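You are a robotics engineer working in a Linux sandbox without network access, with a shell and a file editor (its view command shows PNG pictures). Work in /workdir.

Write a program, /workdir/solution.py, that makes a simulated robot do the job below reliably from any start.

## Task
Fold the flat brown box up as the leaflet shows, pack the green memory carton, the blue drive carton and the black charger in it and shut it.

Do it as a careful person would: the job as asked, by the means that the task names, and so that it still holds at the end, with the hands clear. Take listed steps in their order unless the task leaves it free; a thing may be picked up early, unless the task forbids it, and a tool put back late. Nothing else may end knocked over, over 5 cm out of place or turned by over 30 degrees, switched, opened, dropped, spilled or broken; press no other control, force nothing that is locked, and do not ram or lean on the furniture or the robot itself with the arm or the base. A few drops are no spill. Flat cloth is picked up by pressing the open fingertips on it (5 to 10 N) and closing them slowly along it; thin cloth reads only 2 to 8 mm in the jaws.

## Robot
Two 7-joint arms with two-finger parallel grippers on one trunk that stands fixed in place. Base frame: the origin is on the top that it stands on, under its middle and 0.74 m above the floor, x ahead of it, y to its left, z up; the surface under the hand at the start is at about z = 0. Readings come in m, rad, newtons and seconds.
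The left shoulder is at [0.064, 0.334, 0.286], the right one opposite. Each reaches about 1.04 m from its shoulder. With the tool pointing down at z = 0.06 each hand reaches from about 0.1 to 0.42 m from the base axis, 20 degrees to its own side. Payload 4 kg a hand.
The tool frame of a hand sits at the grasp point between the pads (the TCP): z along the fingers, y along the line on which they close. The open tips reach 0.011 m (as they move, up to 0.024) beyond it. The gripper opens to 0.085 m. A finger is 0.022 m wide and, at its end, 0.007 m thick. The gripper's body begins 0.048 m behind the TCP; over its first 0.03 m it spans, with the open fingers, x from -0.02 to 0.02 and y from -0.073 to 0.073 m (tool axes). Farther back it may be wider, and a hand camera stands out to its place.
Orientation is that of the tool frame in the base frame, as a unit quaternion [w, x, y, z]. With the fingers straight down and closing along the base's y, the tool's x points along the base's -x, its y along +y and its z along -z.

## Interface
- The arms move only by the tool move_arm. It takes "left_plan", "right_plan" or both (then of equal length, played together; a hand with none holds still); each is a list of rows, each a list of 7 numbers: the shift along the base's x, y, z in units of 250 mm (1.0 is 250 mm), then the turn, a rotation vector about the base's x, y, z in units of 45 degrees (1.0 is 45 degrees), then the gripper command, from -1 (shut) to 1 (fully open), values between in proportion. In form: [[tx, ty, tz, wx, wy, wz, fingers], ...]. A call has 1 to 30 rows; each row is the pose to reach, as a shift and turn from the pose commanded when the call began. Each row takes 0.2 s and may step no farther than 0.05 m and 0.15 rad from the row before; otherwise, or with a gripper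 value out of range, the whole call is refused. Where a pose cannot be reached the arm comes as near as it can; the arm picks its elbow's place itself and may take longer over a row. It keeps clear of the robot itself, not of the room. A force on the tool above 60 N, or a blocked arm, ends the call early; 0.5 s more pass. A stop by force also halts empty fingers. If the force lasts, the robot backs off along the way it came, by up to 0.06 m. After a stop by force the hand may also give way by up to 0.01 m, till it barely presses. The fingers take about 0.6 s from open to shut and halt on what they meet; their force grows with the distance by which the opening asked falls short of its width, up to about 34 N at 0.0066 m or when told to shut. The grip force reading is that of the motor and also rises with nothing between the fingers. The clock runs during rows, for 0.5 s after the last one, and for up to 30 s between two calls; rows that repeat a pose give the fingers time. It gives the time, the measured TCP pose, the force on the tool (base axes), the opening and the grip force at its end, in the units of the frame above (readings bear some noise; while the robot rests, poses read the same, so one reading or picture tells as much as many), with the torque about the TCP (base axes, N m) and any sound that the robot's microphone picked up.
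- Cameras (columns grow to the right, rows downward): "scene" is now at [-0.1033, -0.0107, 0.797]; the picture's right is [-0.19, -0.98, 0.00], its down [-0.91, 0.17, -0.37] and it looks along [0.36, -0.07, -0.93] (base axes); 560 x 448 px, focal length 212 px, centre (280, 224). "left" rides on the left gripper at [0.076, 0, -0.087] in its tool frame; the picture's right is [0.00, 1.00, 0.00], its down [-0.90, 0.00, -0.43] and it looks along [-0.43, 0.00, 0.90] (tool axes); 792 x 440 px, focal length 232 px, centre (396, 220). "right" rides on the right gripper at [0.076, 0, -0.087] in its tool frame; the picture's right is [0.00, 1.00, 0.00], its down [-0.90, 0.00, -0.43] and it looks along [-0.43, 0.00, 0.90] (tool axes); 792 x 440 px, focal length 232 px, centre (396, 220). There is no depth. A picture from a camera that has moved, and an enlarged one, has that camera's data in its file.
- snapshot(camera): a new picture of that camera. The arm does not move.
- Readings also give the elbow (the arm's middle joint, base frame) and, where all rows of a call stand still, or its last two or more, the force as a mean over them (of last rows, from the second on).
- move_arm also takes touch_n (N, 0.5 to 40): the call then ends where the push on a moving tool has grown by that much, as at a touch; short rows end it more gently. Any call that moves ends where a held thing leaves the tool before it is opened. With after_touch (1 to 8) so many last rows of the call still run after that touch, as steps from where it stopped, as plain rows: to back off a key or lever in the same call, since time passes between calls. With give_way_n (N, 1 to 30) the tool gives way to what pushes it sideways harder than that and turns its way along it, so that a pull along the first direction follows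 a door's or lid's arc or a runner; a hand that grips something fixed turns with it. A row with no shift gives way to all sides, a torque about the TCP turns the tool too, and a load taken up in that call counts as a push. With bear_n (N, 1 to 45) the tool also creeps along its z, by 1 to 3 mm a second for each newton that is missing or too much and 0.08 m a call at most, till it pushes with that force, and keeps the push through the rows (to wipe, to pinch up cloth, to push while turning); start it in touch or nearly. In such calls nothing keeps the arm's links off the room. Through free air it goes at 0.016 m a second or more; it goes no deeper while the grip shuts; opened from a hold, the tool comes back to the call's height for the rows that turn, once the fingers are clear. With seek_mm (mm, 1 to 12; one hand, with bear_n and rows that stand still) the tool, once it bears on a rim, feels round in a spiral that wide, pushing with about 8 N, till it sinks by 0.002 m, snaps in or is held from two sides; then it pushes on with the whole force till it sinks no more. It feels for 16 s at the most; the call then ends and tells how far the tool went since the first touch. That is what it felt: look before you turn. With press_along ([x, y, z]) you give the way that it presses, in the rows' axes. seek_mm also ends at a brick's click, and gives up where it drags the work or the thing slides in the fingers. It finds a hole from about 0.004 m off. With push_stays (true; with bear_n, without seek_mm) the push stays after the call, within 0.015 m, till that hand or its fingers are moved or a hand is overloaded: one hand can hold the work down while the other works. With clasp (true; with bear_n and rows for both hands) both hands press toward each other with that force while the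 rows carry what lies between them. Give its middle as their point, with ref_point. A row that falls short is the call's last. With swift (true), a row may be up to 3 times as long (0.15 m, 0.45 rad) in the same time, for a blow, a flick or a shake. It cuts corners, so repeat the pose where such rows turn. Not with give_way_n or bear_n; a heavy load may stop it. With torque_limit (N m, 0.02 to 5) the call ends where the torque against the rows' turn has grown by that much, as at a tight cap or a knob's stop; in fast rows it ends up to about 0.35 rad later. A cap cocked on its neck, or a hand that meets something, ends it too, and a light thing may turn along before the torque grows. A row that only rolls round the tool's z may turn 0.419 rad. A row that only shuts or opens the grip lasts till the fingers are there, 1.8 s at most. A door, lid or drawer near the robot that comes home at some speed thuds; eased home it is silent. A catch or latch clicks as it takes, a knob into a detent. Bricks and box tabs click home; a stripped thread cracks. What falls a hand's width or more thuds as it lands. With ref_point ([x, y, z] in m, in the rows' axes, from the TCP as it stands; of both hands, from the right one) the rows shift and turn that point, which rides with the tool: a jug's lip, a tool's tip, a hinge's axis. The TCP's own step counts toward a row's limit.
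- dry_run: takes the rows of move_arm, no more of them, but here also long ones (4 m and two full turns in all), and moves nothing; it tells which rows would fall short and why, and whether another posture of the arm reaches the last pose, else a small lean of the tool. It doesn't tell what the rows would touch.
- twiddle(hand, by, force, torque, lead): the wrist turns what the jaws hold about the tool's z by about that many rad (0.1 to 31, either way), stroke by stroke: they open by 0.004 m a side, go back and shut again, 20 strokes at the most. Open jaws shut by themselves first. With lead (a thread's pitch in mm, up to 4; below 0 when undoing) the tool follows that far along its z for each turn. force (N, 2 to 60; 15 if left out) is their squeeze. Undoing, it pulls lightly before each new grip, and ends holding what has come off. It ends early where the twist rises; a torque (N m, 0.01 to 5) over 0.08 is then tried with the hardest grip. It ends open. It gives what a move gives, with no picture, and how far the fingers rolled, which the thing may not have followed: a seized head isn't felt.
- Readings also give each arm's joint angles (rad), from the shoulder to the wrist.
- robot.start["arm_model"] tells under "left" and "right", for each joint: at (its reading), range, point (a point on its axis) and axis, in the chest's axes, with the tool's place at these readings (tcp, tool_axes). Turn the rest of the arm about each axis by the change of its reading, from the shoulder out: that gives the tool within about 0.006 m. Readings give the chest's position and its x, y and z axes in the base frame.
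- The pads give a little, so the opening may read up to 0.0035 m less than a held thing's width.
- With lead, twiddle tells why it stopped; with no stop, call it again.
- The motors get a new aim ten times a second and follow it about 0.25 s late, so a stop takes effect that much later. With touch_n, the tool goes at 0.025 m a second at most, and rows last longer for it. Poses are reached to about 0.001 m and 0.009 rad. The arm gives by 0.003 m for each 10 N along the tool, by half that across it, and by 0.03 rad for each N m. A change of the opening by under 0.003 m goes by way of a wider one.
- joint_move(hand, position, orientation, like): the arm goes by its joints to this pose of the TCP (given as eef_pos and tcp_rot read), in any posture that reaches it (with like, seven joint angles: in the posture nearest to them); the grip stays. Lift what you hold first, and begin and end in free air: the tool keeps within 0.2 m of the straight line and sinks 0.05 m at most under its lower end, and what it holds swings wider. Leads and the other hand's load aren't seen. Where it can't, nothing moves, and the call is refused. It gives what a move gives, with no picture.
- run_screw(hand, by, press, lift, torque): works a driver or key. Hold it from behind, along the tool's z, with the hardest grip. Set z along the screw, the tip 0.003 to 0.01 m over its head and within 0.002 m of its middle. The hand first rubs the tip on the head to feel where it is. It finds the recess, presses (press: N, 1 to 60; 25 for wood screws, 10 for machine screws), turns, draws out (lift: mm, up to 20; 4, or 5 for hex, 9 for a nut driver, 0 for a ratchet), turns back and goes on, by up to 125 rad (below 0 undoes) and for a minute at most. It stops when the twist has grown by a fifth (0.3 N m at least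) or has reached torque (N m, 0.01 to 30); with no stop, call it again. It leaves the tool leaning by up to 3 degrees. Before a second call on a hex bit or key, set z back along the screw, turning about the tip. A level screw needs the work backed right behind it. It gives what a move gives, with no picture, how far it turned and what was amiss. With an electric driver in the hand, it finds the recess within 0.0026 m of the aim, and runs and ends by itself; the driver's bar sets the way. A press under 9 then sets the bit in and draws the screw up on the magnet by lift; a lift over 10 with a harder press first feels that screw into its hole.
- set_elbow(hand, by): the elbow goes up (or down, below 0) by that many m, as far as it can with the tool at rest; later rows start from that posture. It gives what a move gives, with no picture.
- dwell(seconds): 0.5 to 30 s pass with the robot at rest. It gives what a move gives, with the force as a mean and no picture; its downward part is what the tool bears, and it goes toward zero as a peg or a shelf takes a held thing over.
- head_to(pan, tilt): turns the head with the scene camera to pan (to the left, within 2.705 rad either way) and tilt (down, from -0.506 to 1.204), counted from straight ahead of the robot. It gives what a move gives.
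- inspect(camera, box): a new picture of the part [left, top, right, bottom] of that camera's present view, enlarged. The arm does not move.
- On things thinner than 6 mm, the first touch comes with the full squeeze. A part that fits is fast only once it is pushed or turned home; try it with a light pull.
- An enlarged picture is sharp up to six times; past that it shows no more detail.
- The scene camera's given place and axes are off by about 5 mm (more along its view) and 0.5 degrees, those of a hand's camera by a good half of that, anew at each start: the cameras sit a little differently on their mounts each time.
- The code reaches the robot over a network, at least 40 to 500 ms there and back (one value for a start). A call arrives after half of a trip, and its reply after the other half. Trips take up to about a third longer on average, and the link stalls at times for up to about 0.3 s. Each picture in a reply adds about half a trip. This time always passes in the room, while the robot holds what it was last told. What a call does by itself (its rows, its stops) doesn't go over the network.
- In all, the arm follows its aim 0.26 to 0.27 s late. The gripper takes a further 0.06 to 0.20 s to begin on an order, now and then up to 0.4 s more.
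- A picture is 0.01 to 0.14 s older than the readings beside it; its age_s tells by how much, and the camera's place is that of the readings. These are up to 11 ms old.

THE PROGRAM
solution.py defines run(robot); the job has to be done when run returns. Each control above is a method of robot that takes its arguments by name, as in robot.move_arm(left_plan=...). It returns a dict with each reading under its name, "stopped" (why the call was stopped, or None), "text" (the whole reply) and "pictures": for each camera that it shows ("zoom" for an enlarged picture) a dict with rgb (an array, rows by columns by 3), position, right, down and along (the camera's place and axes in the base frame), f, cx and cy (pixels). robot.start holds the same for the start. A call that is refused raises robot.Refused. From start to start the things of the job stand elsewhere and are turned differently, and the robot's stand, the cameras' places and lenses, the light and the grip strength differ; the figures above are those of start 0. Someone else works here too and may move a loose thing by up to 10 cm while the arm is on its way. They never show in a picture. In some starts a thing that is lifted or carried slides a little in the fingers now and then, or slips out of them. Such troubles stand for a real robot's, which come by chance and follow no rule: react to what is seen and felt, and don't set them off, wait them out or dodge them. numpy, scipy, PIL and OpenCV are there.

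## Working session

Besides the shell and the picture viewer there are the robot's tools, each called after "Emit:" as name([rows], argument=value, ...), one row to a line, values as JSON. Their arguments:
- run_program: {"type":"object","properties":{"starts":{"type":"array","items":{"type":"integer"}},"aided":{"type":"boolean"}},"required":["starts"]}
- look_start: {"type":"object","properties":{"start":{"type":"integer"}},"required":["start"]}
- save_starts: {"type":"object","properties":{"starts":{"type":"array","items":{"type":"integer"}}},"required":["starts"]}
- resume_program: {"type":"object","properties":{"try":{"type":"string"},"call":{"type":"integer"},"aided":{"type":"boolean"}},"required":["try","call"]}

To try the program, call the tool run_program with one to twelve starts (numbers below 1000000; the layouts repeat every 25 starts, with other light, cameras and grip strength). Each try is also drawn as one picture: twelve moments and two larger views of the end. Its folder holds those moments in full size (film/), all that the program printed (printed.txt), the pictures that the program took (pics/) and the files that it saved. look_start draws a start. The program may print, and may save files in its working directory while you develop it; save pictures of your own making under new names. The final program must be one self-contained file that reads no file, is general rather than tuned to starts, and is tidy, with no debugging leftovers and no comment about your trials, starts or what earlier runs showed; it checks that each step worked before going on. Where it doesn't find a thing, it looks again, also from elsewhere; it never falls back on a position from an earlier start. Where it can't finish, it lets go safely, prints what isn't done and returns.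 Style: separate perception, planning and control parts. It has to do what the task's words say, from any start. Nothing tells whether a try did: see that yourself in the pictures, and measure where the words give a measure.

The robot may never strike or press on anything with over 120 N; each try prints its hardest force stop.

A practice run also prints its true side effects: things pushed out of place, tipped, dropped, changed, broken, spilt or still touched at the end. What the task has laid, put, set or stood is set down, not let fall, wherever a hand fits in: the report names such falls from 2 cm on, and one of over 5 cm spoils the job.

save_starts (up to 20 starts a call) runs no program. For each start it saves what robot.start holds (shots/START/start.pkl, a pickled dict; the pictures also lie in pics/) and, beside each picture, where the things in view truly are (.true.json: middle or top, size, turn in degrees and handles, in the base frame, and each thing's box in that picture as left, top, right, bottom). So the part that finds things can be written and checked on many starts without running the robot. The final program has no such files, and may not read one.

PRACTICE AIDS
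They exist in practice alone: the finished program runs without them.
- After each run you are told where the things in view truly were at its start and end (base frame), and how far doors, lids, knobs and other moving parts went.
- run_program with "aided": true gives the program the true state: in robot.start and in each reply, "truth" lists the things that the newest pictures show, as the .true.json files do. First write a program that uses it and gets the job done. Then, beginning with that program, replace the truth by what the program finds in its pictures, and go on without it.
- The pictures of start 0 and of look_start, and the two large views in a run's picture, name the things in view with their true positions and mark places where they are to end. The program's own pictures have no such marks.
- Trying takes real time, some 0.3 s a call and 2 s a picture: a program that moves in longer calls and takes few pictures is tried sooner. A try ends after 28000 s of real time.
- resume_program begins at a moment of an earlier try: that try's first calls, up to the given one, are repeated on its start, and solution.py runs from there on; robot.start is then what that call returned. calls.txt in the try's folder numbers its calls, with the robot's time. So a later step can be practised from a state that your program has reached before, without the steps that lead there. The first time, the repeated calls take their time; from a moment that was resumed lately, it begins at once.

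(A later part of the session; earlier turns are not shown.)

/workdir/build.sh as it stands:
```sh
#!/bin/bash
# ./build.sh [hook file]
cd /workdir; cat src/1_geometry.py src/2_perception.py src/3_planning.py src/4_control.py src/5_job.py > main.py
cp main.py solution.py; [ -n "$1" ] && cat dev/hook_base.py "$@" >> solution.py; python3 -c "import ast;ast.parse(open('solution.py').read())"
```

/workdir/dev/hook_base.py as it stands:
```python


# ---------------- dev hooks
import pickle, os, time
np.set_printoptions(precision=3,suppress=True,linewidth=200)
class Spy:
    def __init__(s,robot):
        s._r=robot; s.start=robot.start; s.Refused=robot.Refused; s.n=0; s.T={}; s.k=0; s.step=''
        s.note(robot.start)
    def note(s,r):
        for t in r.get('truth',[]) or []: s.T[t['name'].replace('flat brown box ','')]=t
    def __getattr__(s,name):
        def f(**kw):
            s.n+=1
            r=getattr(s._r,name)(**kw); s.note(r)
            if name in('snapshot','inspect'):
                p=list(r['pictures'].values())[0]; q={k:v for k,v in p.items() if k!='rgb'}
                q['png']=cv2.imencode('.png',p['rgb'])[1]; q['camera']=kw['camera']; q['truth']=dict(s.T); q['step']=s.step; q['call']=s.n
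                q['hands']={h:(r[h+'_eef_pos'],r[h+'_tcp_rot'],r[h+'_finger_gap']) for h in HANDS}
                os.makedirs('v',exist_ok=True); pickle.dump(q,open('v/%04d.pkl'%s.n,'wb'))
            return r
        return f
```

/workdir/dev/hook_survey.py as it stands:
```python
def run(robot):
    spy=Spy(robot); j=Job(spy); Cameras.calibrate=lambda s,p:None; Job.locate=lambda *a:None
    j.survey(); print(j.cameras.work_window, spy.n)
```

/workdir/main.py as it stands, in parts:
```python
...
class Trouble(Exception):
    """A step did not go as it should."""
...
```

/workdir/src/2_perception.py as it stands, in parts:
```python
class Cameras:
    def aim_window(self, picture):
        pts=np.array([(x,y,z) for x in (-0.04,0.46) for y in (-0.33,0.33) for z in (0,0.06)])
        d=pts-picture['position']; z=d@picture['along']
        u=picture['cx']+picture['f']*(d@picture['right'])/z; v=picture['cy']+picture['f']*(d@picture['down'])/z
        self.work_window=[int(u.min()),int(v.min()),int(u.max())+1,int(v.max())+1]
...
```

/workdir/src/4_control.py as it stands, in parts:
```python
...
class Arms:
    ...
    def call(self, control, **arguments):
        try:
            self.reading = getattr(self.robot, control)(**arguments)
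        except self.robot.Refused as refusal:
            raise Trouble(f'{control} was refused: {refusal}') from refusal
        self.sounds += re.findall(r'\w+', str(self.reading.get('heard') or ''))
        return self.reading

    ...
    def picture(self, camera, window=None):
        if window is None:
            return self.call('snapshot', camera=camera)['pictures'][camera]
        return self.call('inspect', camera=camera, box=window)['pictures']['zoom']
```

Emit:
run_program(starts=[0,1,2,3,4,8], aided=true)

```text
start 0: the program crashed; ended at 8 s after 3 calls; force stops 0; side effects: none; picture: runs/049_start0/film.png
truly, at the start (base frame, m): flat brown box middle [0.151, -0.158, 0.002], turned -84.0 degrees; green memory carton middle [0.135, 0.138, 0.009], turned 39.0 degrees; flat brown box inside top [0.153, -0.158, 0.003], turned -84.0 degrees; blue drive carton middle [0.324, 0.077, 0.009], turned -166.0 degrees; black charger middle [0.165, -0.354, 0.012], turned -40.0 degrees; hole punch lever middle [0.52, -0.592, 0.058], turned to -0.0 degrees (shut 0.0, open 16.0); leaflet middle [0.533, -0.134, 0.133], turned -87.0 degrees; hole punch middle [0.53, -0.59, 0.019], turned -82.0 degrees; rubber stamp middle [0.56, -0.45, 0.039], turned -110.0 degrees; flat brown box lid flap middle [0.402, -0.131, 0.002], turned to 0.0 degrees (shut 90.0, open 0.0); flat brown box lid middle [0.323, -0.139, 0.002], turned to -0.0 degrees (shut 90.0, open 0.0); flat brown box left lid wing middle [0.314, -0.026, 0.002], turned to 0.0 degrees (shut 90.0, open 0.0); flat brown box right lid wing middle [0.338, -0.252, 0.002], turned to 0.0 degrees (shut 90.0, open 0.0); flat brown box back wall middle [0.24, -0.148, 0.002], turned to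 -0.0 degrees (shut 90.0, open 0.0); flat brown box left back ear middle [0.226, -0.025, 0.002], turned to 0.0 degrees (shut 90.0, open 0.0); flat brown box right back ear middle [0.253, -0.272, 0.002], turned to 0.0 degrees (shut 90.0, open 0.0)
truly, at the end (base frame, m): flat brown box middle [0.151, -0.158, 0.002], turned -84.0 degrees; green memory carton middle [0.135, 0.138, 0.009], turned 39.0 degrees; flat brown box inside top [0.153, -0.158, 0.003], turned -84.0 degrees; blue drive carton middle [0.324, 0.077, 0.009], turned -166.0 degrees; black charger middle [0.165, -0.354, 0.012], turned -40.0 degrees; flat brown box right lid wing middle [0.338, -0.252, 0.002], turned to 0.0 degrees (shut 90.0, open 0.0); flat brown box right back ear middle [0.253, -0.272, 0.002], turned to 0.0 degrees (shut 90.0, open 0.0); small screwdriver middle [0.231, 0.439, 0.076], turned -90.0 degrees; flat brown box lid middle [0.323, -0.139, 0.002], turned to -0.0 degrees (shut 90.0, open 0.0); flat brown box back wall middle [0.24, -0.148, 0.002], turned to -0.0 degrees (shut 90.0, open 0.0); flat brown box right side middle [0.164, -0.282, 0.002], turned to 0.0 degrees (shut 90.0, open 0.0); flat brown box lid flap middle [0.402, -0.131, 0.002], turned to 0.0 degrees (shut 90.0, open 0.0); leaflet middle [0.533, -0.134, 0.133], turned -87.0 degrees; screwdriver stand middle [0.23, 0.44, 0.023], turned -90.0 degrees; duct tape middle [0.53, 0.31, 0.024], turned -90.0 degrees; flat brown box left lid wing middle [0.314, -0.026, 0.002], turned to 0.0 degrees (shut 90.0, open 0.0)
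truly, parts that move: hole punch lever turns from 0 (shut) to 16 (open) degrees: -0 at the start, -0 to -0 on the way, -0 at the end; flat brown box lid flap turns from 90 (shut) to 0 (open) degrees: 0 at the start, 0 to 0 on the way, 0 at the end; flat brown box lid turns from 90 (shut) to 0 (open) degrees: -0 at the start, -0 to -0 on the way, -0 at the end; flat brown box left lid wing turns from 90 (shut) to 0 (open) degrees: 0 at the start, 0 to 0 on the way, 0 at the end; flat brown box right lid wing turns from 90 (shut) to 0 (open) degrees: 0 at the start, 0 to 0 on the way, 0 at the end; flat brown box back wall turns from 90 (shut) to 0 (open) degrees: -0 at the start, -0 to -0 on the way, -0 at the end; flat brown box left back ear turns from 90 (shut) to 0 (open) degrees: 0 at the start, 0 to 0 on the way, 0 at the end; flat brown box right back ear turns from 90 (shut) to 0 (open) degrees: 0 at the start, 0 to 0 on the way, 0 at the end
Traceback (most recent call last):
  File "solution.py", line 1277, in run
    j.survey(); print(j.cameras.work_window, spy.n)
    ~~~~~~~~^^
  File "solution.py", line 841, in survey
    self.cameras.aim_window(arms.call('head_to', pan=0.0, tilt=1.15)['pictures'].get('scene') or arms.picture('scene'))
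                                                                                                 ~~~~~~~~~~~~^^^^^^^^^
  File "solution.py", line 747, in picture
    return self.call('snapshot', camera=camera)['pictures'][camera]
           ~~~~~~~~~^^^^^^^^^^^^^^^^^^^^^^^^^^^
  File "solution.py", line 643, in call
    self.reading = getattr(self.robot, control)(**arguments)
                   ~~~~~~~~~~~~~~~~~~~~~~~~~~~~^^^^^^^^^^^^^
  File "solution.py", line 1271, in f
    q['hands']={h:(r[h+'_eef_pos'],r[h+'_tcp_rot'],r[h+'_finger_gap']) for h in HANDS}
                   ~^^^^^^^^^^^^^^
KeyError: 'left_eef_pos'

start 1: the program crashed; ended at 8 s after 3 calls; force stops 0; side effects: none; picture: runs/049_start1/film.png
truly, at the start (base frame, m): flat brown box middle [0.088, 0.159, 0.002], turned -88.0 degrees; flat brown box inside top [0.089, 0.159, 0.003], turned -88.0 degrees; blue drive carton middle [0.221, 0.392, 0.009], turned -35.0 degrees; black charger middle [0.221, -0.043, 0.012], turned -50.0 degrees; duct tape middle [0.53, 0.61, 0.024], turned -90.0 degrees; leaflet middle [0.527, 0.172, 0.133], turned -89.0 degrees; flat brown box right lid wing middle [0.268, 0.052, 0.002], turned to 0.0 degrees (shut 90.0, open 0.0); flat brown box lid flap middle [0.34, 0.169, 0.002], turned to 0.0 degrees (shut 90.0, open 0.0); flat brown box lid middle [0.261, 0.166, 0.002], turned to -0.0 degrees (shut 90.0, open 0.0); flat brown box right back ear middle [0.181, 0.039, 0.002], turned to 0.0 degrees (shut 90.0, open 0.0); rubber stamp middle [0.56, -0.15, 0.039], turned -110.0 degrees; small screwdriver middle [0.231, 0.739, 0.076], turned -90.0 degrees; flat brown box back wall middle [0.177, 0.163, 0.002], turned to -0.0 degrees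 (shut 90.0, open 0.0); flat brown box left lid wing middle [0.259, 0.28, 0.002], turned to 0.0 degrees (shut 90.0, open 0.0); flat brown box right side middle [0.092, 0.035, 0.002], turned to 0.0 degrees (shut 90.0, open 0.0); screwdriver stand middle [0.23, 0.74, 0.023], turned -90.0 degrees
truly, at the end (base frame, m): flat brown box middle [0.088, 0.159, 0.002], turned -88.0 degrees; flat brown box inside top [0.089, 0.159, 0.003], turned -88.0 degrees; blue drive carton middle [0.221, 0.392, 0.009], turned -35.0 degrees; black charger middle [0.221, -0.043, 0.012], turned -50.0 degrees; flat brown box left lid wing middle [0.259, 0.28, 0.002], turned to 0.0 degrees (shut 90.0, open 0.0); flat brown box lid flap middle [0.34, 0.169, 0.002], turned to 0.0 degrees (shut 90.0, open 0.0); flat brown box lid middle [0.261, 0.166, 0.002], turned to -0.0 degrees (shut 90.0, open 0.0); leaflet middle [0.527, 0.172, 0.133], turned -89.0 degrees; flat brown box left back ear middle [0.172, 0.287, 0.002], turned to 0.0 degrees (shut 90.0, open 0.0); hole punch lever middle [0.52, -0.292, 0.058], turned to -0.0 degrees (shut 0.0, open 16.0); flat brown box back wall middle [0.177, 0.163, 0.002], turned to -0.0 degrees (shut 90.0, open 0.0); flat brown box right lid wing middle [0.268, 0.052, 0.002], turned to 0.0 degrees (shut 90.0, open 0.0); hole punch middle [0.53, -0.29, 0.019], turned -82.0 degrees; flat brown box left side middle [0.083, 0.283, 0.002], turned to 0.0 degrees (shut 90.0, open 0.0); flat brown box right back ear middle [0.181, 0.039, 0.002], turned to 0.0 degrees (shut 90.0, open 0.0); rubber stamp middle [0.56, -0.15, 0.039], turned -110.0 degrees
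truly, parts that move: flat brown box right lid wing turns from 90 (shut) to 0 (open) degrees: 0 at the start, 0 to 0 on the way, 0 at the end; flat brown box lid flap turns from 90 (shut) to 0 (open) degrees: 0 at the start, 0 to 0 on the way, 0 at the end; flat brown box lid turns from 90 (shut) to 0 (open) degrees: -0 at the start, -0 to -0 on the way, -0 at the end; flat brown box right back ear turns from 90 (shut) to 0 (open) degrees: 0 at the start, 0 to 0 on the way, 0 at the end; flat brown box back wall turns from 90 (shut) to 0 (open) degrees: -0 at the start, -0 to -0 on the way, -0 at the end; flat brown box left lid wing turns from 90 (shut) to 0 (open) degrees: 0 at the start, 0 to 0 on the way, 0 at the end; flat brown box right side turns from 90 (shut) to 0 (open) degrees: 0 at the start, 0 to 0 on the way, 0 at the end; flat brown box left back ear turns from 90 (shut) to 0 (open) degrees: 0 at the start, 0 to 0 on the way, 0 at the end
Traceback (most recent call last):
  File "solution.py", line 1277, in run
    j.survey(); print(j.cameras.work_window, spy.n)
    ~~~~~~~~^^
  File "solution.py", line 841, in survey
    self.cameras.aim_window(arms.call('head_to', pan=0.0, tilt=1.15)['pictures'].get('scene') or arms.picture('scene'))
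                                                                                                 ~~~~~~~~~~~~^^^^^^^^^
  File "solution.py", line 747, in picture
    return self.call('snapshot', camera=camera)['pictures'][camera]
           ~~~~~~~~~^^^^^^^^^^^^^^^^^^^^^^^^^^^
  File "solution.py", line 643, in call
    self.reading = getattr(self.robot, control)(**arguments)
                   ~~~~~~~~~~~~~~~~~~~~~~~~~~~~^^^^^^^^^^^^^
  File "solution.py", line 1271, in f
    q['hands']={h:(r[h+'_eef_pos'],r[h+'_tcp_rot'],r[h+'_finger_gap']) for h in HANDS}
                   ~^^^^^^^^^^^^^^
KeyError: 'left_eef_pos'

start 2: the program crashed; ended at 9 s after 3 calls; force stops 0; side effects: none; picture: runs/049_start2/film.png
truly, at the start (base frame, m): flat brown box middle [0.181, 0.152, 0.002], turned 93.0 degrees; green memory carton middle [0.194, -0.069, 0.009], turned 22.0 degrees; flat brown box inside top [0.179, 0.152, 0.003], turned 93.0 degrees; blue drive carton middle [0.041, -0.128, 0.009], turned -160.0 degrees; black charger middle [0.224, 0.357, 0.012], turned -81.0 degrees; flat brown box left front ear middle [0.278, 0.032, 0.002], turned to -0.0 degrees (shut 90.0, open 0.0); flat brown box inner wall middle [0.321, 0.159, 0.002], turned to 0.0 degrees (shut 90.0, open 0.0); flat brown box wall top middle [0.296, 0.157, 0.002], turned to -0.0 degrees (shut 90.0, open 0.0); flat brown box front wall middle [0.27, 0.156, 0.002], turned to -0.0 degrees (shut 90.0, open 0.0); flat brown box left side middle [0.187, 0.028, 0.002], turned to 0.0 degrees (shut 90.0, open 0.0); flat brown box right front ear middle [0.266, 0.28, 0.002], turned to -0.0 degrees (shut 90.0, open 0.0); flat brown box left back ear middle [0.098, 0.023,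 0.002], turned to 0.0 degrees (shut 90.0, open 0.0); flat brown box right side middle [0.174, 0.276, 0.002], turned to 0.0 degrees (shut 90.0, open 0.0); flat brown box back wall middle [0.091, 0.147, 0.002], turned to -0.0 degrees (shut 90.0, open 0.0); flat brown box right back ear middle [0.086, 0.271, 0.002], turned to 0.0 degrees (shut 90.0, open 0.0)
truly, at the end (base frame, m): flat brown box middle [0.181, 0.152, 0.002], turned 93.0 degrees; green memory carton middle [0.194, -0.069, 0.009], turned 22.0 degrees; flat brown box inside top [0.179, 0.152, 0.003], turned 93.0 degrees; blue drive carton middle [0.041, -0.128, 0.009], turned -160.0 degrees; black charger middle [0.224, 0.357, 0.012], turned -81.0 degrees; flat brown box right front ear middle [0.266, 0.28, 0.002], turned to -0.0 degrees (shut 90.0, open 0.0); flat brown box inner wall middle [0.321, 0.159, 0.002], turned to 0.0 degrees (shut 90.0, open 0.0); flat brown box wall top middle [0.296, 0.157, 0.002], turned to -0.0 degrees (shut 90.0, open 0.0); flat brown box front wall middle [0.27, 0.156, 0.002], turned to -0.0 degrees (shut 90.0, open 0.0); flat brown box right side middle [0.174, 0.276, 0.002], turned to 0.0 degrees (shut 90.0, open 0.0); flat brown box left front ear middle [0.278, 0.032, 0.002], turned to -0.0 degrees (shut 90.0, open 0.0); flat brown box right back ear middle [0.086, 0.271, 0.002], turned to 0.0 degrees (shut 90.0, open 0.0); screw rack middle [0.19, -0.455, 0.007], turned 90.0 degrees; small screwdriver middle [0.07, -0.439, 0.076], turned 90.0 degrees; flat brown box back wall middle [0.091, 0.147, 0.002], turned to -0.0 degrees (shut 90.0, open 0.0); flat brown box left side middle [0.187, 0.028, 0.002], turned to 0.0 degrees (shut 90.0, open 0.0)
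truly, parts that move: flat brown box left front ear turns from 90 (shut) to 0 (open) degrees: -0 at the start, -0 to -0 on the way, -0 at the end; flat brown box inner wall turns from 90 (shut) to 0 (open) degrees: 0 at the start, 0 to 0 on the way, 0 at the end; flat brown box wall top turns from 90 (shut) to 0 (open) degrees: -0 at the start, -0 to -0 on the way, -0 at the end; flat brown box front wall turns from 90 (shut) to 0 (open) degrees: -0 at the start, -0 to -0 on the way, -0 at the end; flat brown box left side turns from 90 (shut) to 0 (open) degrees: 0 at the start, 0 to 0 on the way, 0 at the end; flat brown box right front ear turns from 90 (shut) to 0 (open) degrees: -0 at the start, -0 to -0 on the way, -0 at the end; flat brown box left back ear turns from 90 (shut) to 0 (open) degrees: 0 at the start, 0 to 0 on the way, 0 at the end; flat brown box right side turns from 90 (shut) to 0 (open) degrees: 0 at the start, 0 to 0 on the way, 0 at the end
Traceback (most recent call last):
  File "solution.py", line 1277, in run
    j.survey(); print(j.cameras.work_window, spy.n)
    ~~~~~~~~^^
  File "solution.py", line 841, in survey
    self.cameras.aim_window(arms.call('head_to', pan=0.0, tilt=1.15)['pictures'].get('scene') or arms.picture('scene'))
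                                                                                                 ~~~~~~~~~~~~^^^^^^^^^
  File "solution.py", line 747, in picture
    return self.call('snapshot', camera=camera)['pictures'][camera]
           ~~~~~~~~~^^^^^^^^^^^^^^^^^^^^^^^^^^^
  File "solution.py", line 643, in call
    self.reading = getattr(self.robot, control)(**arguments)
                   ~~~~~~~~~~~~~~~~~~~~~~~~~~~~^^^^^^^^^^^^^
  File "solution.py", line 1271, in f
    q['hands']={h:(r[h+'_eef_pos'],r[h+'_tcp_rot'],r[h+'_finger_gap']) for h in HANDS}
                   ~^^^^^^^^^^^^^^
KeyError: 'left_eef_pos'

start 3: the program crashed; ended at 8 s after 3 calls; force stops 0; side effects: none; picture: runs/049_start3/film.png
truly, at the start (base frame, m): flat brown box middle [0.271, -0.031, 0.002], turned 80.0 degrees; green memory carton middle [0.016, -0.199, 0.009], turned -125.0 degrees; flat brown box inside top [0.269, -0.03, 0.003], turned 80.0 degrees; blue drive carton middle [0.168, -0.406, 0.009], turned -4.0 degrees; black charger middle [0.204, 0.31, 0.012], turned 174.0 degrees; flat brown box right front ear middle [0.383, 0.075, 0.002], turned to -0.0 degrees (shut 90.0, open 0.0); flat brown box inner wall middle [0.409, -0.055, 0.002], turned to -0.0 degrees (shut 90.0, open 0.0); flat brown box wall top middle [0.384, -0.051, 0.002], turned to -0.0 degrees (shut 90.0, open 0.0); flat brown box front wall middle [0.359, -0.046, 0.002], turned to -0.0 degrees (shut 90.0, open 0.0); flat brown box right side middle [0.293, 0.091, 0.002], turned to 0.0 degrees (shut 90.0, open 0.0); flat brown box left front ear middle [0.339, -0.169, 0.002], turned to -0.0 degrees (shut 90.0, open 0.0); flat brown box right back ear middle [0.205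, 0.107, 0.002], turned to 0.0 degrees (shut 90.0, open 0.0); screw rack middle [0.24, -0.605, 0.007], turned 90.0 degrees
truly, at the end (base frame, m): flat brown box middle [0.271, -0.031, 0.002], turned 80.0 degrees; green memory carton middle [0.016, -0.199, 0.009], turned -125.0 degrees; flat brown box inside top [0.269, -0.03, 0.003], turned 80.0 degrees; blue drive carton middle [0.168, -0.406, 0.009], turned -4.0 degrees; black charger middle [0.204, 0.31, 0.012], turned 174.0 degrees; flat brown box left front ear middle [0.339, -0.169, 0.002], turned to -0.0 degrees (shut 90.0, open 0.0); flat brown box left side middle [0.249, -0.153, 0.002], turned to 0.0 degrees (shut 90.0, open 0.0); flat brown box right side middle [0.293, 0.091, 0.002], turned to 0.0 degrees (shut 90.0, open 0.0); flat brown box right back ear middle [0.205, 0.107, 0.002], turned to 0.0 degrees (shut 90.0, open 0.0); flat brown box left back ear middle [0.162, -0.137, 0.002], turned to 0.0 degrees (shut 90.0, open 0.0); flat brown box right front ear middle [0.383, 0.075, 0.002], turned to -0.0 degrees (shut 90.0, open 0.0); flat brown box front wall middle [0.359, -0.046, 0.002], turned to -0.0 degrees (shut 90.0, open 0.0); flat brown box wall top middle [0.384, -0.051, 0.002], turned to -0.0 degrees (shut 90.0, open 0.0); flat brown box inner wall middle [0.409, -0.055, 0.002], turned to -0.0 degrees (shut 90.0, open 0.0); flat brown box right lid wing middle [0.117, 0.112, 0.002], turned to 0.0 degrees (shut 90.0, open 0.0); flat brown box back wall middle [0.183, -0.015, 0.002], turned to -0.0 degrees (shut 90.0, open 0.0)
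truly, parts that move: flat brown box right front ear turns from 90 (shut) to 0 (open) degrees: -0 at the start, -0 to -0 on the way, -0 at the end; flat brown box inner wall turns from 90 (shut) to 0 (open) degrees: -0 at the start, -0 to -0 on the way, -0 at the end; flat brown box wall top turns from 90 (shut) to 0 (open) degrees: -0 at the start, -0 to -0 on the way, -0 at the end; flat brown box front wall turns from 90 (shut) to 0 (open) degrees: -0 at the start, -0 to -0 on the way, -0 at the end; flat brown box right side turns from 90 (shut) to 0 (open) degrees: 0 at the start, 0 to 0 on the way, 0 at the end; flat brown box left front ear turns from 90 (shut) to 0 (open) degrees: -0 at the start, -0 to -0 on the way, -0 at the end; flat brown box right back ear turns from 90 (shut) to 0 (open) degrees: 0 at the start, 0 to 0 on the way, 0 at the end; flat brown box left side turns from 90 (shut) to 0 (open) degrees: 0 at the start, 0 to 0 on the way, 0 at the end
Traceback (most recent call last):
  File "solution.py", line 1277, in run
    j.survey(); print(j.cameras.work_window, spy.n)
    ~~~~~~~~^^
  File "solution.py", line 841, in survey
    self.cameras.aim_window(arms.call('head_to', pan=0.0, tilt=1.15)['pictures'].get('scene') or arms.picture('scene'))
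                                                                                                 ~~~~~~~~~~~~^^^^^^^^^
  File "solution.py", line 747, in picture
    return self.call('snapshot', camera=camera)['pictures'][camera]
           ~~~~~~~~~^^^^^^^^^^^^^^^^^^^^^^^^^^^
  File "solution.py", line 643, in call
    self.reading = getattr(self.robot, control)(**arguments)
                   ~~~~~~~~~~~~~~~~~~~~~~~~~~~~^^^^^^^^^^^^^
  File "solution.py", line 1271, in f
    q['hands']={h:(r[h+'_eef_pos'],r[h+'_tcp_rot'],r[h+'_finger_gap']) for h in HANDS}
                   ~^^^^^^^^^^^^^^
KeyError: 'left_eef_pos'

start 4: the program crashed; ended at 8 s after 3 calls; force stops 0; side effects: none; picture: runs/049_start4/film.png
truly, at the start (base frame, m): flat brown box middle [0.233, -0.025, 0.002], turned 65.0 degrees; green memory carton middle [0.158, -0.255, 0.009], turned 99.0 degrees; flat brown box inside top [0.231, -0.024, 0.003], turned 65.0 degrees; blue drive carton middle [0.012, -0.2, 0.009], turned -10.0 degrees; black charger middle [0.285, 0.199, 0.012], turned 32.0 degrees; flat brown box right front ear middle [0.369, 0.048, 0.002], turned to -0.0 degrees (shut 90.0, open 0.0); flat brown box inner wall middle [0.36, -0.085, 0.002], turned to 0.0 degrees (shut 90.0, open 0.0); flat brown box wall top middle [0.337, -0.074, 0.002], turned to -0.0 degrees (shut 90.0, open 0.0); flat brown box front wall middle [0.313, -0.063, 0.002], turned to -0.0 degrees (shut 90.0, open 0.0); flat brown box right side middle [0.286, 0.087, 0.002], turned to 0.0 degrees (shut 90.0, open 0.0)
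truly, at the end (base frame, m): flat brown box middle [0.233, -0.025, 0.002], turned 65.0 degrees; green memory carton middle [0.158, -0.255, 0.009], turned 99.0 degrees; flat brown box inside top [0.231, -0.024, 0.003], turned 65.0 degrees; blue drive carton middle [0.012, -0.2, 0.009], turned -10.0 degrees; black charger middle [0.285, 0.199, 0.012], turned 32.0 degrees; flat brown box left front ear middle [0.263, -0.176, 0.002], turned to -0.0 degrees (shut 90.0, open 0.0); flat brown box right back ear middle [0.206, 0.125, 0.002], turned to 0.0 degrees (shut 90.0, open 0.0); flat brown box right side middle [0.286, 0.087, 0.002], turned to 0.0 degrees (shut 90.0, open 0.0); flat brown box left side middle [0.18, -0.137, 0.002], turned to 0.0 degrees (shut 90.0, open 0.0); flat brown box inner wall middle [0.36, -0.085, 0.002], turned to 0.0 degrees (shut 90.0, open 0.0); flat brown box wall top middle [0.337, -0.074, 0.002], turned to -0.0 degrees (shut 90.0, open 0.0); flat brown box front wall middle [0.313, -0.063, 0.002], turned to -0.0 degrees (shut 90.0, open 0.0); flat brown box right front ear middle [0.369, 0.048, 0.002], turned to -0.0 degrees (shut 90.0, open 0.0); flat brown box right lid wing middle [0.122, 0.153, 0.002], turned to 0.0 degrees (shut 90.0, open 0.0); flat brown box left back ear middle [0.1, -0.099, 0.002], turned to 0.0 degrees (shut 90.0, open 0.0); flat brown box back wall middle [0.152, 0.013, 0.002], turned to -0.0 degrees (shut 90.0, open 0.0)
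truly, parts that move: flat brown box right front ear turns from 90 (shut) to 0 (open) degrees: -0 at the start, -0 to -0 on the way, -0 at the end; flat brown box inner wall turns from 90 (shut) to 0 (open) degrees: 0 at the start, 0 to 0 on the way, 0 at the end; flat brown box wall top turns from 90 (shut) to 0 (open) degrees: -0 at the start, -0 to -0 on the way, -0 at the end; flat brown box front wall turns from 90 (shut) to 0 (open) degrees: -0 at the start, -0 to -0 on the way, -0 at the end; flat brown box right side turns from 90 (shut) to 0 (open) degrees: 0 at the start, 0 to 0 on the way, 0 at the end; flat brown box left front ear turns from 90 (shut) to 0 (open) degrees: -0 at the start, -0 to -0 on the way, -0 at the end; flat brown box right back ear turns from 90 (shut) to 0 (open) degrees: 0 at the start, 0 to 0 on the way, 0 at the end; flat brown box left side turns from 90 (shut) to 0 (open) degrees: 0 at the start, 0 to 0 on the way, 0 at the end
Traceback (most recent call last):
  File "solution.py", line 1277, in run
    j.survey(); print(j.cameras.work_window, spy.n)
    ~~~~~~~~^^
  File "solution.py", line 841, in survey
    self.cameras.aim_window(arms.call('head_to', pan=0.0, tilt=1.15)['pictures'].get('scene') or arms.picture('scene'))
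                                                                                                 ~~~~~~~~~~~~^^^^^^^^^
  File "solution.py", line 747, in picture
    return self.call('snapshot', camera=camera)['pictures'][camera]
           ~~~~~~~~~^^^^^^^^^^^^^^^^^^^^^^^^^^^
  File "solution.py", line 643, in call
    self.reading = getattr(self.robot, control)(**arguments)
                   ~~~~~~~~~~~~~~~~~~~~~~~~~~~~^^^^^^^^^^^^^
  File "solution.py", line 1271, in f
    q['hands']={h:(r[h+'_eef_pos'],r[h+'_tcp_rot'],r[h+'_finger_gap']) for h in HANDS}
                   ~^^^^^^^^^^^^^^
KeyError: 'left_eef_pos'

start 8: the program crashed; ended at 8 s after 3 calls; force stops 0; side effects: none; picture: runs/049_start8/film.png
truly, at the start (base frame, m): flat brown box middle [0.146, -0.141, 0.002], turned -87.0 degrees; green memory carton middle [0.13, 0.224, 0.009], turned -96.0 degrees; flat brown box inside top [0.148, -0.141, 0.003], turned -87.0 degrees; blue drive carton middle [0.181, 0.129, 0.009], turned 79.0 degrees; black charger middle [0.203, -0.407, 0.012], turned 162.0 degrees; hole punch lever middle [0.52, -0.592, 0.058], turned to -0.0 degrees (shut 0.0, open 16.0); hole punch middle [0.53, -0.59, 0.019], turned -82.0 degrees; rubber stamp middle [0.56, -0.45, 0.039], turned -110.0 degrees; leaflet middle [0.529, -0.175, 0.133], turned -91.0 degrees; flat brown box lid flap middle [0.399, -0.129, 0.002], turned to 0.0 degrees (shut 90.0, open 0.0); flat brown box left lid wing middle [0.317, -0.019, 0.002], turned to 0.0 degrees (shut 90.0, open 0.0); flat brown box lid middle [0.319, -0.133, 0.002], turned to -0.0 degrees (shut 90.0, open 0.0); duct tape middle [0.53, 0.31, 0.024], turned -90.0 degrees
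truly, at the end (base frame, m): flat brown box middle [0.146, -0.141, 0.002], turned -87.0 degrees; green memory carton middle [0.13, 0.224, 0.009], turned -96.0 degrees; flat brown box inside top [0.148, -0.141, 0.003], turned -87.0 degrees; blue drive carton middle [0.181, 0.129, 0.009], turned 79.0 degrees; black charger middle [0.203, -0.407, 0.012], turned 162.0 degrees; flat brown box right lid wing middle [0.327, -0.246, 0.002], turned to 0.0 degrees (shut 90.0, open 0.0); small screwdriver middle [0.231, 0.439, 0.076], turned -90.0 degrees; flat brown box right back ear middle [0.241, -0.261, 0.002], turned to 0.0 degrees (shut 90.0, open 0.0); flat brown box lid middle [0.319, -0.133, 0.002], turned to -0.0 degrees (shut 90.0, open 0.0); flat brown box back wall middle [0.236, -0.137, 0.002], turned to -0.0 degrees (shut 90.0, open 0.0); leaflet middle [0.529, -0.175, 0.133], turned -91.0 degrees; flat brown box lid flap middle [0.399, -0.129, 0.002], turned to 0.0 degrees (shut 90.0, open 0.0); flat brown box right side middle [0.152, -0.265, 0.002], turned to 0.0 degrees (shut 90.0, open 0.0); screwdriver stand middle [0.23, 0.44, 0.023], turned -90.0 degrees; duct tape middle [0.53, 0.31, 0.024], turned -90.0 degrees; flat brown box left lid wing middle [0.317, -0.019, 0.002], turned to 0.0 degrees (shut 90.0, open 0.0)
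truly, parts that move: hole punch lever turns from 0 (shut) to 16 (open) degrees: -0 at the start, -0 to -0 on the way, -0 at the end; flat brown box lid flap turns from 90 (shut) to 0 (open) degrees: 0 at the start, 0 to 0 on the way, 0 at the end; flat brown box left lid wing turns from 90 (shut) to 0 (open) degrees: 0 at the start, 0 to 0 on the way, 0 at the end; flat brown box lid turns from 90 (shut) to 0 (open) degrees: -0 at the start, -0 to -0 on the way, -0 at the end; flat brown box right lid wing turns from 90 (shut) to 0 (open) degrees: 0 at the start, 0 to 0 on the way, 0 at the end; flat brown box right back ear turns from 90 (shut) to 0 (open) degrees: 0 at the start, 0 to 0 on the way, 0 at the end; flat brown box back wall turns from 90 (shut) to 0 (open) degrees: -0 at the start, -0 to -0 on the way, -0 at the end; flat brown box right side turns from 90 (shut) to 0 (open) degrees: 0 at the start, 0 to 0 on the way, 0 at the end
Traceback (most recent call last):
  File "solution.py", line 1277, in run
    j.survey(); print(j.cameras.work_window, spy.n)
    ~~~~~~~~^^
  File "solution.py", line 841, in survey
    self.cameras.aim_window(arms.call('head_to', pan=0.0, tilt=1.15)['pictures'].get('scene') or arms.picture('scene'))
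                                                                                                 ~~~~~~~~~~~~^^^^^^^^^
  File "solution.py", line 747, in picture
    return self.call('snapshot', camera=camera)['pictures'][camera]
           ~~~~~~~~~^^^^^^^^^^^^^^^^^^^^^^^^^^^
  File "solution.py", line 643, in call
    self.reading = getattr(self.robot, control)(**arguments)
                   ~~~~~~~~~~~~~~~~~~~~~~~~~~~~^^^^^^^^^^^^^
  File "solution.py", line 1271, in f
    q['hands']={h:(r[h+'_eef_pos'],r[h+'_tcp_rot'],r[h+'_finger_gap']) for h in HANDS}
                   ~^^^^^^^^^^^^^^
KeyError: 'left_eef_pos'
```

```bash
cd /workdir && python3 - <<'E'
s=open('src/4_control.py').read()
s=s.replace('''        try:
            self.reading = getattr(self.robot, control)(**arguments)
        except self.robot.Refused as refusal:
            raise Trouble(f'{control} was refused: {refusal}') from refusal
        self.sounds += re.findall(r'\\w+', str(self.reading.get('heard') or ''))
        return self.reading
''','''        try:
            reply = getattr(self.robot, control)(**arguments)
        except self.robot.Refused as refusal:
            raise Trouble(f'{control} was refused: {refusal}') from refusal
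        self.reading = {**self.reading, **reply}
        self.sounds += re.findall(r'\\w+', str(reply.get('heard') or ''))
        return reply
''')
open('src/4_control.py','w').write(s)
s=open('src/5_job.py').read()
s=s.replace("""        self.cameras.aim_window(arms.call('head_to', pan=0.0, tilt=1.15)['pictures'].get('scene') or arms.picture('scene'))
""","""        arms.call('head_to', pan=0.0, tilt=1.15)
        self.cameras.aim_window(arms.picture('scene'))
""")
open('src/5_job.py','w').write(s)
s=open('dev/hook_base.py').read()
s=s.replace("    def note(s,r):\n","    def note(s,r):\n        if 'left_eef_pos' in r: s.last=r\n").replace("(r[h+'_eef_pos'],r[h+'_tcp_rot'],r[h+'_finger_gap'])","(s.last[h+'_eef_pos'],s.last[h+'_tcp_rot'],s.last[h+'_finger_gap'])")
open('dev/hook_base.py','w').write(s)
E
./build.sh dev/hook_survey.py
```

```text
(no output)
```

Emit:
run_program(starts=[1], aided=true)

```text
start 1: the program crashed; ended at 26 s after 14 calls; force stops 0; side effects: none; picture: runs/050_start1/film.png
truly, at the start (base frame, m): flat brown box middle [0.088, 0.159, 0.002], turned -88.0 degrees; flat brown box inside top [0.089, 0.159, 0.003], turned -88.0 degrees; blue drive carton middle [0.221, 0.392, 0.009], turned -35.0 degrees; black charger middle [0.221, -0.043, 0.012], turned -50.0 degrees; duct tape middle [0.53, 0.61, 0.024], turned -90.0 degrees; leaflet middle [0.527, 0.172, 0.133], turned -89.0 degrees; flat brown box right lid wing middle [0.268, 0.052, 0.002], turned to 0.0 degrees (shut 90.0, open 0.0); flat brown box lid flap middle [0.34, 0.169, 0.002], turned to 0.0 degrees (shut 90.0, open 0.0); flat brown box lid middle [0.261, 0.166, 0.002], turned to -0.0 degrees (shut 90.0, open 0.0); flat brown box right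 back ear middle [0.181, 0.039, 0.002], turned to 0.0 degrees (shut 90.0, open 0.0); rubber stamp middle [0.56, -0.15, 0.039], turned -110.0 degrees; small screwdriver middle [0.231, 0.739, 0.076], turned -90.0 degrees; flat brown box back wall middle [0.177, 0.163, 0.002], turned to -0.0 degrees (shut 90.0, open 0.0); flat brown box left lid wing middle [0.259, 0.28, 0.002], turned to 0.0 degrees (shut 90.0, open 0.0); flat brown box right side middle [0.092, 0.035, 0.002], turned to 0.0 degrees (shut 90.0, open 0.0); screwdriver stand middle [0.23, 0.74, 0.023], turned -90.0 degrees
truly, at the end (base frame, m): flat brown box middle [0.088, 0.159, 0.002], turned -88.0 degrees; green memory carton middle [0.188, 0.557, 0.009], turned 48.0 degrees; flat brown box inside top [0.089, 0.159, 0.003], turned -88.0 degrees; blue drive carton middle [0.221, 0.392, 0.009], turned -35.0 degrees; black charger middle [0.221, -0.043, 0.012], turned -50.0 degrees; flat brown box left lid wing middle [0.259, 0.28, 0.002], turned to 0.0 degrees (shut 90.0, open 0.0); flat brown box lid flap middle [0.34, 0.169, 0.002], turned to 0.0 degrees (shut 90.0, open 0.0); flat brown box lid middle [0.261, 0.166, 0.002], turned to -0.0 degrees (shut 90.0, open 0.0); leaflet middle [0.527, 0.172, 0.133], turned -89.0 degrees; flat brown box left back ear middle [0.172, 0.287, 0.002], turned to 0.0 degrees (shut 90.0, open 0.0); flat brown box back wall middle [0.177, 0.163, 0.002], turned to -0.0 degrees (shut 90.0, open 0.0); flat brown box right lid wing middle [0.268, 0.052, 0.002], turned to 0.0 degrees (shut 90.0, open 0.0); flat brown box right back ear middle [0.181, 0.039, 0.002], turned to 0.0 degrees (shut 90.0, open 0.0); flat brown box right side middle [0.092, 0.035, 0.002], turned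 to 0.0 degrees (shut 90.0, open 0.0); flat brown box left side middle [0.083, 0.283, 0.002], turned to 0.0 degrees (shut 90.0, open 0.0); flat brown box right front ear middle [0.001, 0.032, 0.002], turned to -0.0 degrees (shut 90.0, open 0.0)
truly, parts that move: flat brown box right lid wing turns from 90 (shut) to 0 (open) degrees: 0 at the start, 0 to 0 on the way, 0 at the end; flat brown box lid flap turns from 90 (shut) to 0 (open) degrees: 0 at the start, 0 to 0 on the way, 0 at the end; flat brown box lid turns from 90 (shut) to 0 (open) degrees: -0 at the start, -0 to -0 on the way, -0 at the end; flat brown box right back ear turns from 90 (shut) to 0 (open) degrees: 0 at the start, 0 to 0 on the way, 0 at the end; flat brown box back wall turns from 90 (shut) to 0 (open) degrees: -0 at the start, -0 to -0 on the way, -0 at the end; flat brown box left lid wing turns from 90 (shut) to 0 (open) degrees: 0 at the start, 0 to 0 on the way, 0 at the end; flat brown box right side turns from 90 (shut) to 0 (open) degrees: 0 at the start, 0 to 0 on the way, 0 at the end; flat brown box left back ear turns from 90 (shut) to 0 (open) degrees: 0 at the start, 0 to 0 on the way, 0 at the end
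Traceback (most recent call last):
  File "solution.py", line 1280, in run
    j.survey(); print(j.cameras.work_window, spy.n)
    ~~~~~~~~^^
  File "solution.py", line 848, in survey
    arms.travel(**{hand: [pose]})
    ~~~~~~~~~~~^^^^^^^^^^^^^^^^^^
  File "solution.py", line 712, in travel
    self.play({hand: travel_path(hand, self.aim[hand], self.reading[f'{hand}_joint angles'][6], poses)
    ~~~~~~~~~^^^^^^^^^^^^^^^^^^^^^^^^^^^^^^^^^^^^^^^^^^^^^^^^^^^^^^^^^^^^^^^^^^^^^^^^^^^^^^^^^^^^^^^^^
  File "solution.py", line 703, in play
    raise Trouble(f'a move was stopped: {stopped}')
<run_path>.Trouble: a move was stopped: stopped in row 4 (right hand): the arm was blocked (upper arm on something outside); the commanded pose is now the measured one
```

```bash
cd /workdir && cat > dev/vv.py <<'E'
import sys,pickle,cv2,numpy as np,glob
def load(f):
    q=pickle.load(open(f,'rb')); q['rgb']=cv2.imdecode(q['png'],1); return q
def sheet(ims,nc,w,out='/tmp/v.png'):
    ims=[cv2.resize(i,(w,int(w*i.shape[0]/i.shape[1])),interpolation=cv2.INTER_AREA) for i in ims]
    rows=[]
    for k in range(0,len(ims),nc):
        r=ims[k:k+nc]; h=max(i.shape[0] for i in r); R=np.zeros((h,w*nc,3),'u1')
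        for j,i in enumerate(r): R[:i.shape[0],j*w:(j+1)*w]=i
        rows.append(R)
    cv2.imwrite(out,np.vstack(rows)[...,::-1])
if __name__=='__main__':
    sheet([load(f)['rgb'] for f in sys.argv[3:]],int(sys.argv[1]),int(sys.argv[2]))
E
python3 dev/vv.py 3 600 runs/050_start1/v/*.pkl; cat runs/050_start1/calls.txt | tr '\n' ';'; python3 - <<'E'
import pickle,numpy as np
for s in range(25):
    r=pickle.load(open(f'shots/{s}/start.pkl','rb')); print(s,np.round(r['left_eef_pos'],2),np.round(r['left_elbow'],2),np.round(r['left_joint angles'][:3],1),np.round(r['right_eef_pos'],2),np.round(r['right_elbow'],2),np.round(r['right_joint angles'][:3],1))
print(r['arm_model']['right'])
import sys; sys.path.insert(0,'dev'); from vv import *
for f in sorted(glob.glob('runs/050_start1/v/*')): q=load(f); print(q['camera'],q['rgb'].shape,q['f'],q['cx'],q['cy'])
E
```

```text
1 6.1 s move_arm;2 7.7 s head_to;3 8.0 s snapshot;4 8.3 s inspect;5 8.6 s snapshot;6 9.0 s snapshot;7 12.5 s move_arm;8 12.7 s snapshot;9 15.4 s move_arm;10 15.6 s snapshot;11 21.1 s move_arm;12 24.4 s move_arm;13 24.6 s snapshot;14 26.1 s move_arm;0 [ 0.45 -0.08  0.34] [0.24 0.15 0.62] [0.8 0.6 0.1] [ 0.45 -0.6   0.32] [ 0.23 -0.38  0.67] [-0.3  0.4  0.5]
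1 [0.51 0.57 0.24] [0.29 0.37 0.64] [-0.1  0.6  0.6] [0.38 0.02 0.28] [ 0.18 -0.21  0.67] [ 0.8  0.4 -0. ]
2 [0.39 0.58 0.33] [0.15 0.37 0.69] [-0.4  0.2  0.4] [0.37 0.06 0.28] [ 0.18 -0.18  0.66] [0.9 0.5 0. ]
3 [0.54 0.06 0.29] [0.3  0.26 0.63] [ 0.3  0.6 -0.4] [ 0.57 -0.42  0.24] [ 0.33 -0.22  0.59] [0.4 0.7 1.1]
4 [0.54 0.04 0.3 ] [0.3  0.24 0.62] [ 0.4  0.6 -0.3] [ 0.49 -0.42  0.31] [ 0.24 -0.24  0.66] [0.5 0.5 1.1]
5 [0.43 0.16 0.32] [0.18 0.34 0.69] [-0.1  0.3 -0.6] [ 0.41 -0.21  0.28] [ 0.19 -0.42  0.68] [-0.5  0.4 -1.2]
6 [ 0.38 -0.02  0.27] [0.18 0.21 0.67] [ 0.8  0.4 -0.1] [ 0.46 -0.56  0.24] [ 0.24 -0.37  0.67] [-0.2  0.4  0.5]
7 [0.52 0.35 0.34] [0.22 0.25 0.66] [0.5 0.4 0.9] [ 0.52 -0.16  0.24] [ 0.29 -0.36  0.63] [-0.1  0.6 -0.8]
8 [ 0.54 -0.    0.33] [0.29 0.18 0.6 ] [ 0.6  0.7 -0. ] [ 0.45 -0.6   0.26] [ 0.22 -0.4   0.67] [-0.4  0.4  0.4]
9 [0.49 0.23 0.27] [0.24 0.4  0.66] [-0.3  0.5 -0.9] [ 0.44 -0.13  0.28] [ 0.22 -0.33  0.68] [ 0.   0.4 -0.6]
10 [0.54 0.01 0.32] [0.31 0.22 0.61] [ 0.5  0.7 -0.3] [ 0.41 -0.36  0.3 ] [ 0.17 -0.57  0.61] [ 2.  -0.7  1.3]
11 [0.4  0.23 0.32] [0.22 0.48 0.65] [-0.7  0.6 -1.6] [ 0.44 -0.13  0.33] [ 0.21 -0.33  0.68] [ 0.   0.4 -0.7]
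12 [0.54 0.08 0.33] [0.29 0.28 0.63] [ 0.2  0.6 -0.5] [ 0.5  -0.3   0.26] [ 0.26 -0.5   0.61] [-0.7  0.7 -1.3]
13 [0.51 0.41 0.3 ] [0.24 0.26 0.66] [0.4 0.4 0.9] [ 0.38 -0.03  0.29] [ 0.17 -0.25  0.69] [ 0.7  0.3 -0.1]
14 [ 0.54 -0.06  0.33] [0.3  0.14 0.57] [0.7 0.8 0.1] [ 0.44 -0.61  0.29] [ 0.22 -0.4   0.67] [-0.4  0.4  0.4]
15 [ 0.38 -0.01  0.26] [0.16 0.2  0.67] [0.9 0.4 0.1] [ 0.41 -0.54  0.33] [ 0.17 -0.35  0.69] [-0.1  0.3  0.6]
16 [0.54 0.   0.29] [0.31 0.21 0.6 ] [ 0.5  0.7 -0.3] [ 0.5  -0.53  0.29] [ 0.26 -0.33  0.66] [0.  0.5 0.7]
17 [0.42 0.2  0.33] [0.14 0.34 0.7 ] [-0.1  0.2 -0.5] [ 0.49 -0.24  0.31] [ 0.24 -0.44  0.65] [-0.5  0.5 -1.1]
18 [0.52 0.27 0.26] [0.29 0.48 0.61] [-0.5  0.7 -1.2] [ 0.44 -0.15  0.27] [ 0.21 -0.35  0.68] [-0.1  0.4 -0.7]
19 [0.45 0.09 0.26] [0.23 0.3  0.67] [ 0.2  0.4 -0.5] [ 0.46 -0.35  0.32] [ 0.19 -0.52  0.64] [-0.9  0.6 -1.4]
20 [0.4  0.48 0.3 ] [0.14 0.33 0.7 ] [0.1 0.2 0.6] [0.37 0.06 0.31] [ 0.18 -0.18  0.67] [0.9 0.5 0.1]
21 [ 0.54 -0.05  0.32] [0.3  0.14 0.58] [0.7 0.8 0.1] [ 0.44 -0.45  0.24] [ 0.21 -0.27  0.67] [0.4 0.4 1. ]
22 [0.46 0.05 0.27] [0.24 0.26 0.66] [ 0.4  0.5 -0.3] [ 0.42 -0.35  0.28] [ 0.2  -0.58  0.6 ] [ 2.1 -0.7  1.4]
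23 [0.54 0.02 0.33] [0.31 0.23 0.61] [ 0.4  0.7 -0.4] [ 0.4  -0.42  0.32] [ 0.17 -0.21  0.67] [0.9 0.4 1.6]
24 [0.51 0.18 0.23] [0.28 0.36 0.64] [-0.1  0.6 -0.7] [ 0.46 -0.29  0.26] [ 0.26 -0.52  0.6 ] [-0.7  0.7 -1.5]
{'at': [-0.73199, 0.72484, -1.48562, 1.66312, 0.72885, 1.44426, 2.30453], 'range': [[-3.05433, 3.05433], [-2.19911, 2.19911], [-3.05433, 3.05433], [0.03491, 2.53073], [-3.05433, 3.05433], [-2.04204, 2.04204], [-3.05433, 3.05433]], 'point': [[0.06, -0.33, -0.1283], [0.0564, -0.334, 0.0], [0.1559, -0.432, 0.1575], [0.2565, -0.5216, 0.3193], [0.3919, -0.3645, 0.2974], [0.4621, -0.2864, 0.2841], [0.4622, -0.2862, 0.1167]], 'axis': [[0.0, 0.0, 1.0], [0.6684, 0.7438, 0.0], [-0.4931, 0.4431, -0.7487], [-0.498, 0.5618, 0.6606], [-0.6648, -0.7365, 0.1251], [-0.7423, 0.67, -0.0003], [-0.0009, -0.0005, 1.0]], 'slides': [False, False, False, False, False, False, False], 'tcp': [0.4623, -0.2861, -0.0254], 'tool_axes': [[-1.0, 0.0005, -0.0009], [0.0005, 1.0, 0.0005], [0.0009, 0.0005, -1.0]]}
scene (448, 560, 3) 216.9 280.0 224.0
scene (448, 560, 3) 589.6 280.0 184.6
left (440, 792, 3) 231.7 396.0 220.0
right (440, 792, 3) 231.7 396.0 220.0
left (440, 792, 3) 231.7 396.0 220.0
left (440, 792, 3) 231.7 396.0 220.0
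right (440, 792, 3) 231.7 396.0 220.0
```

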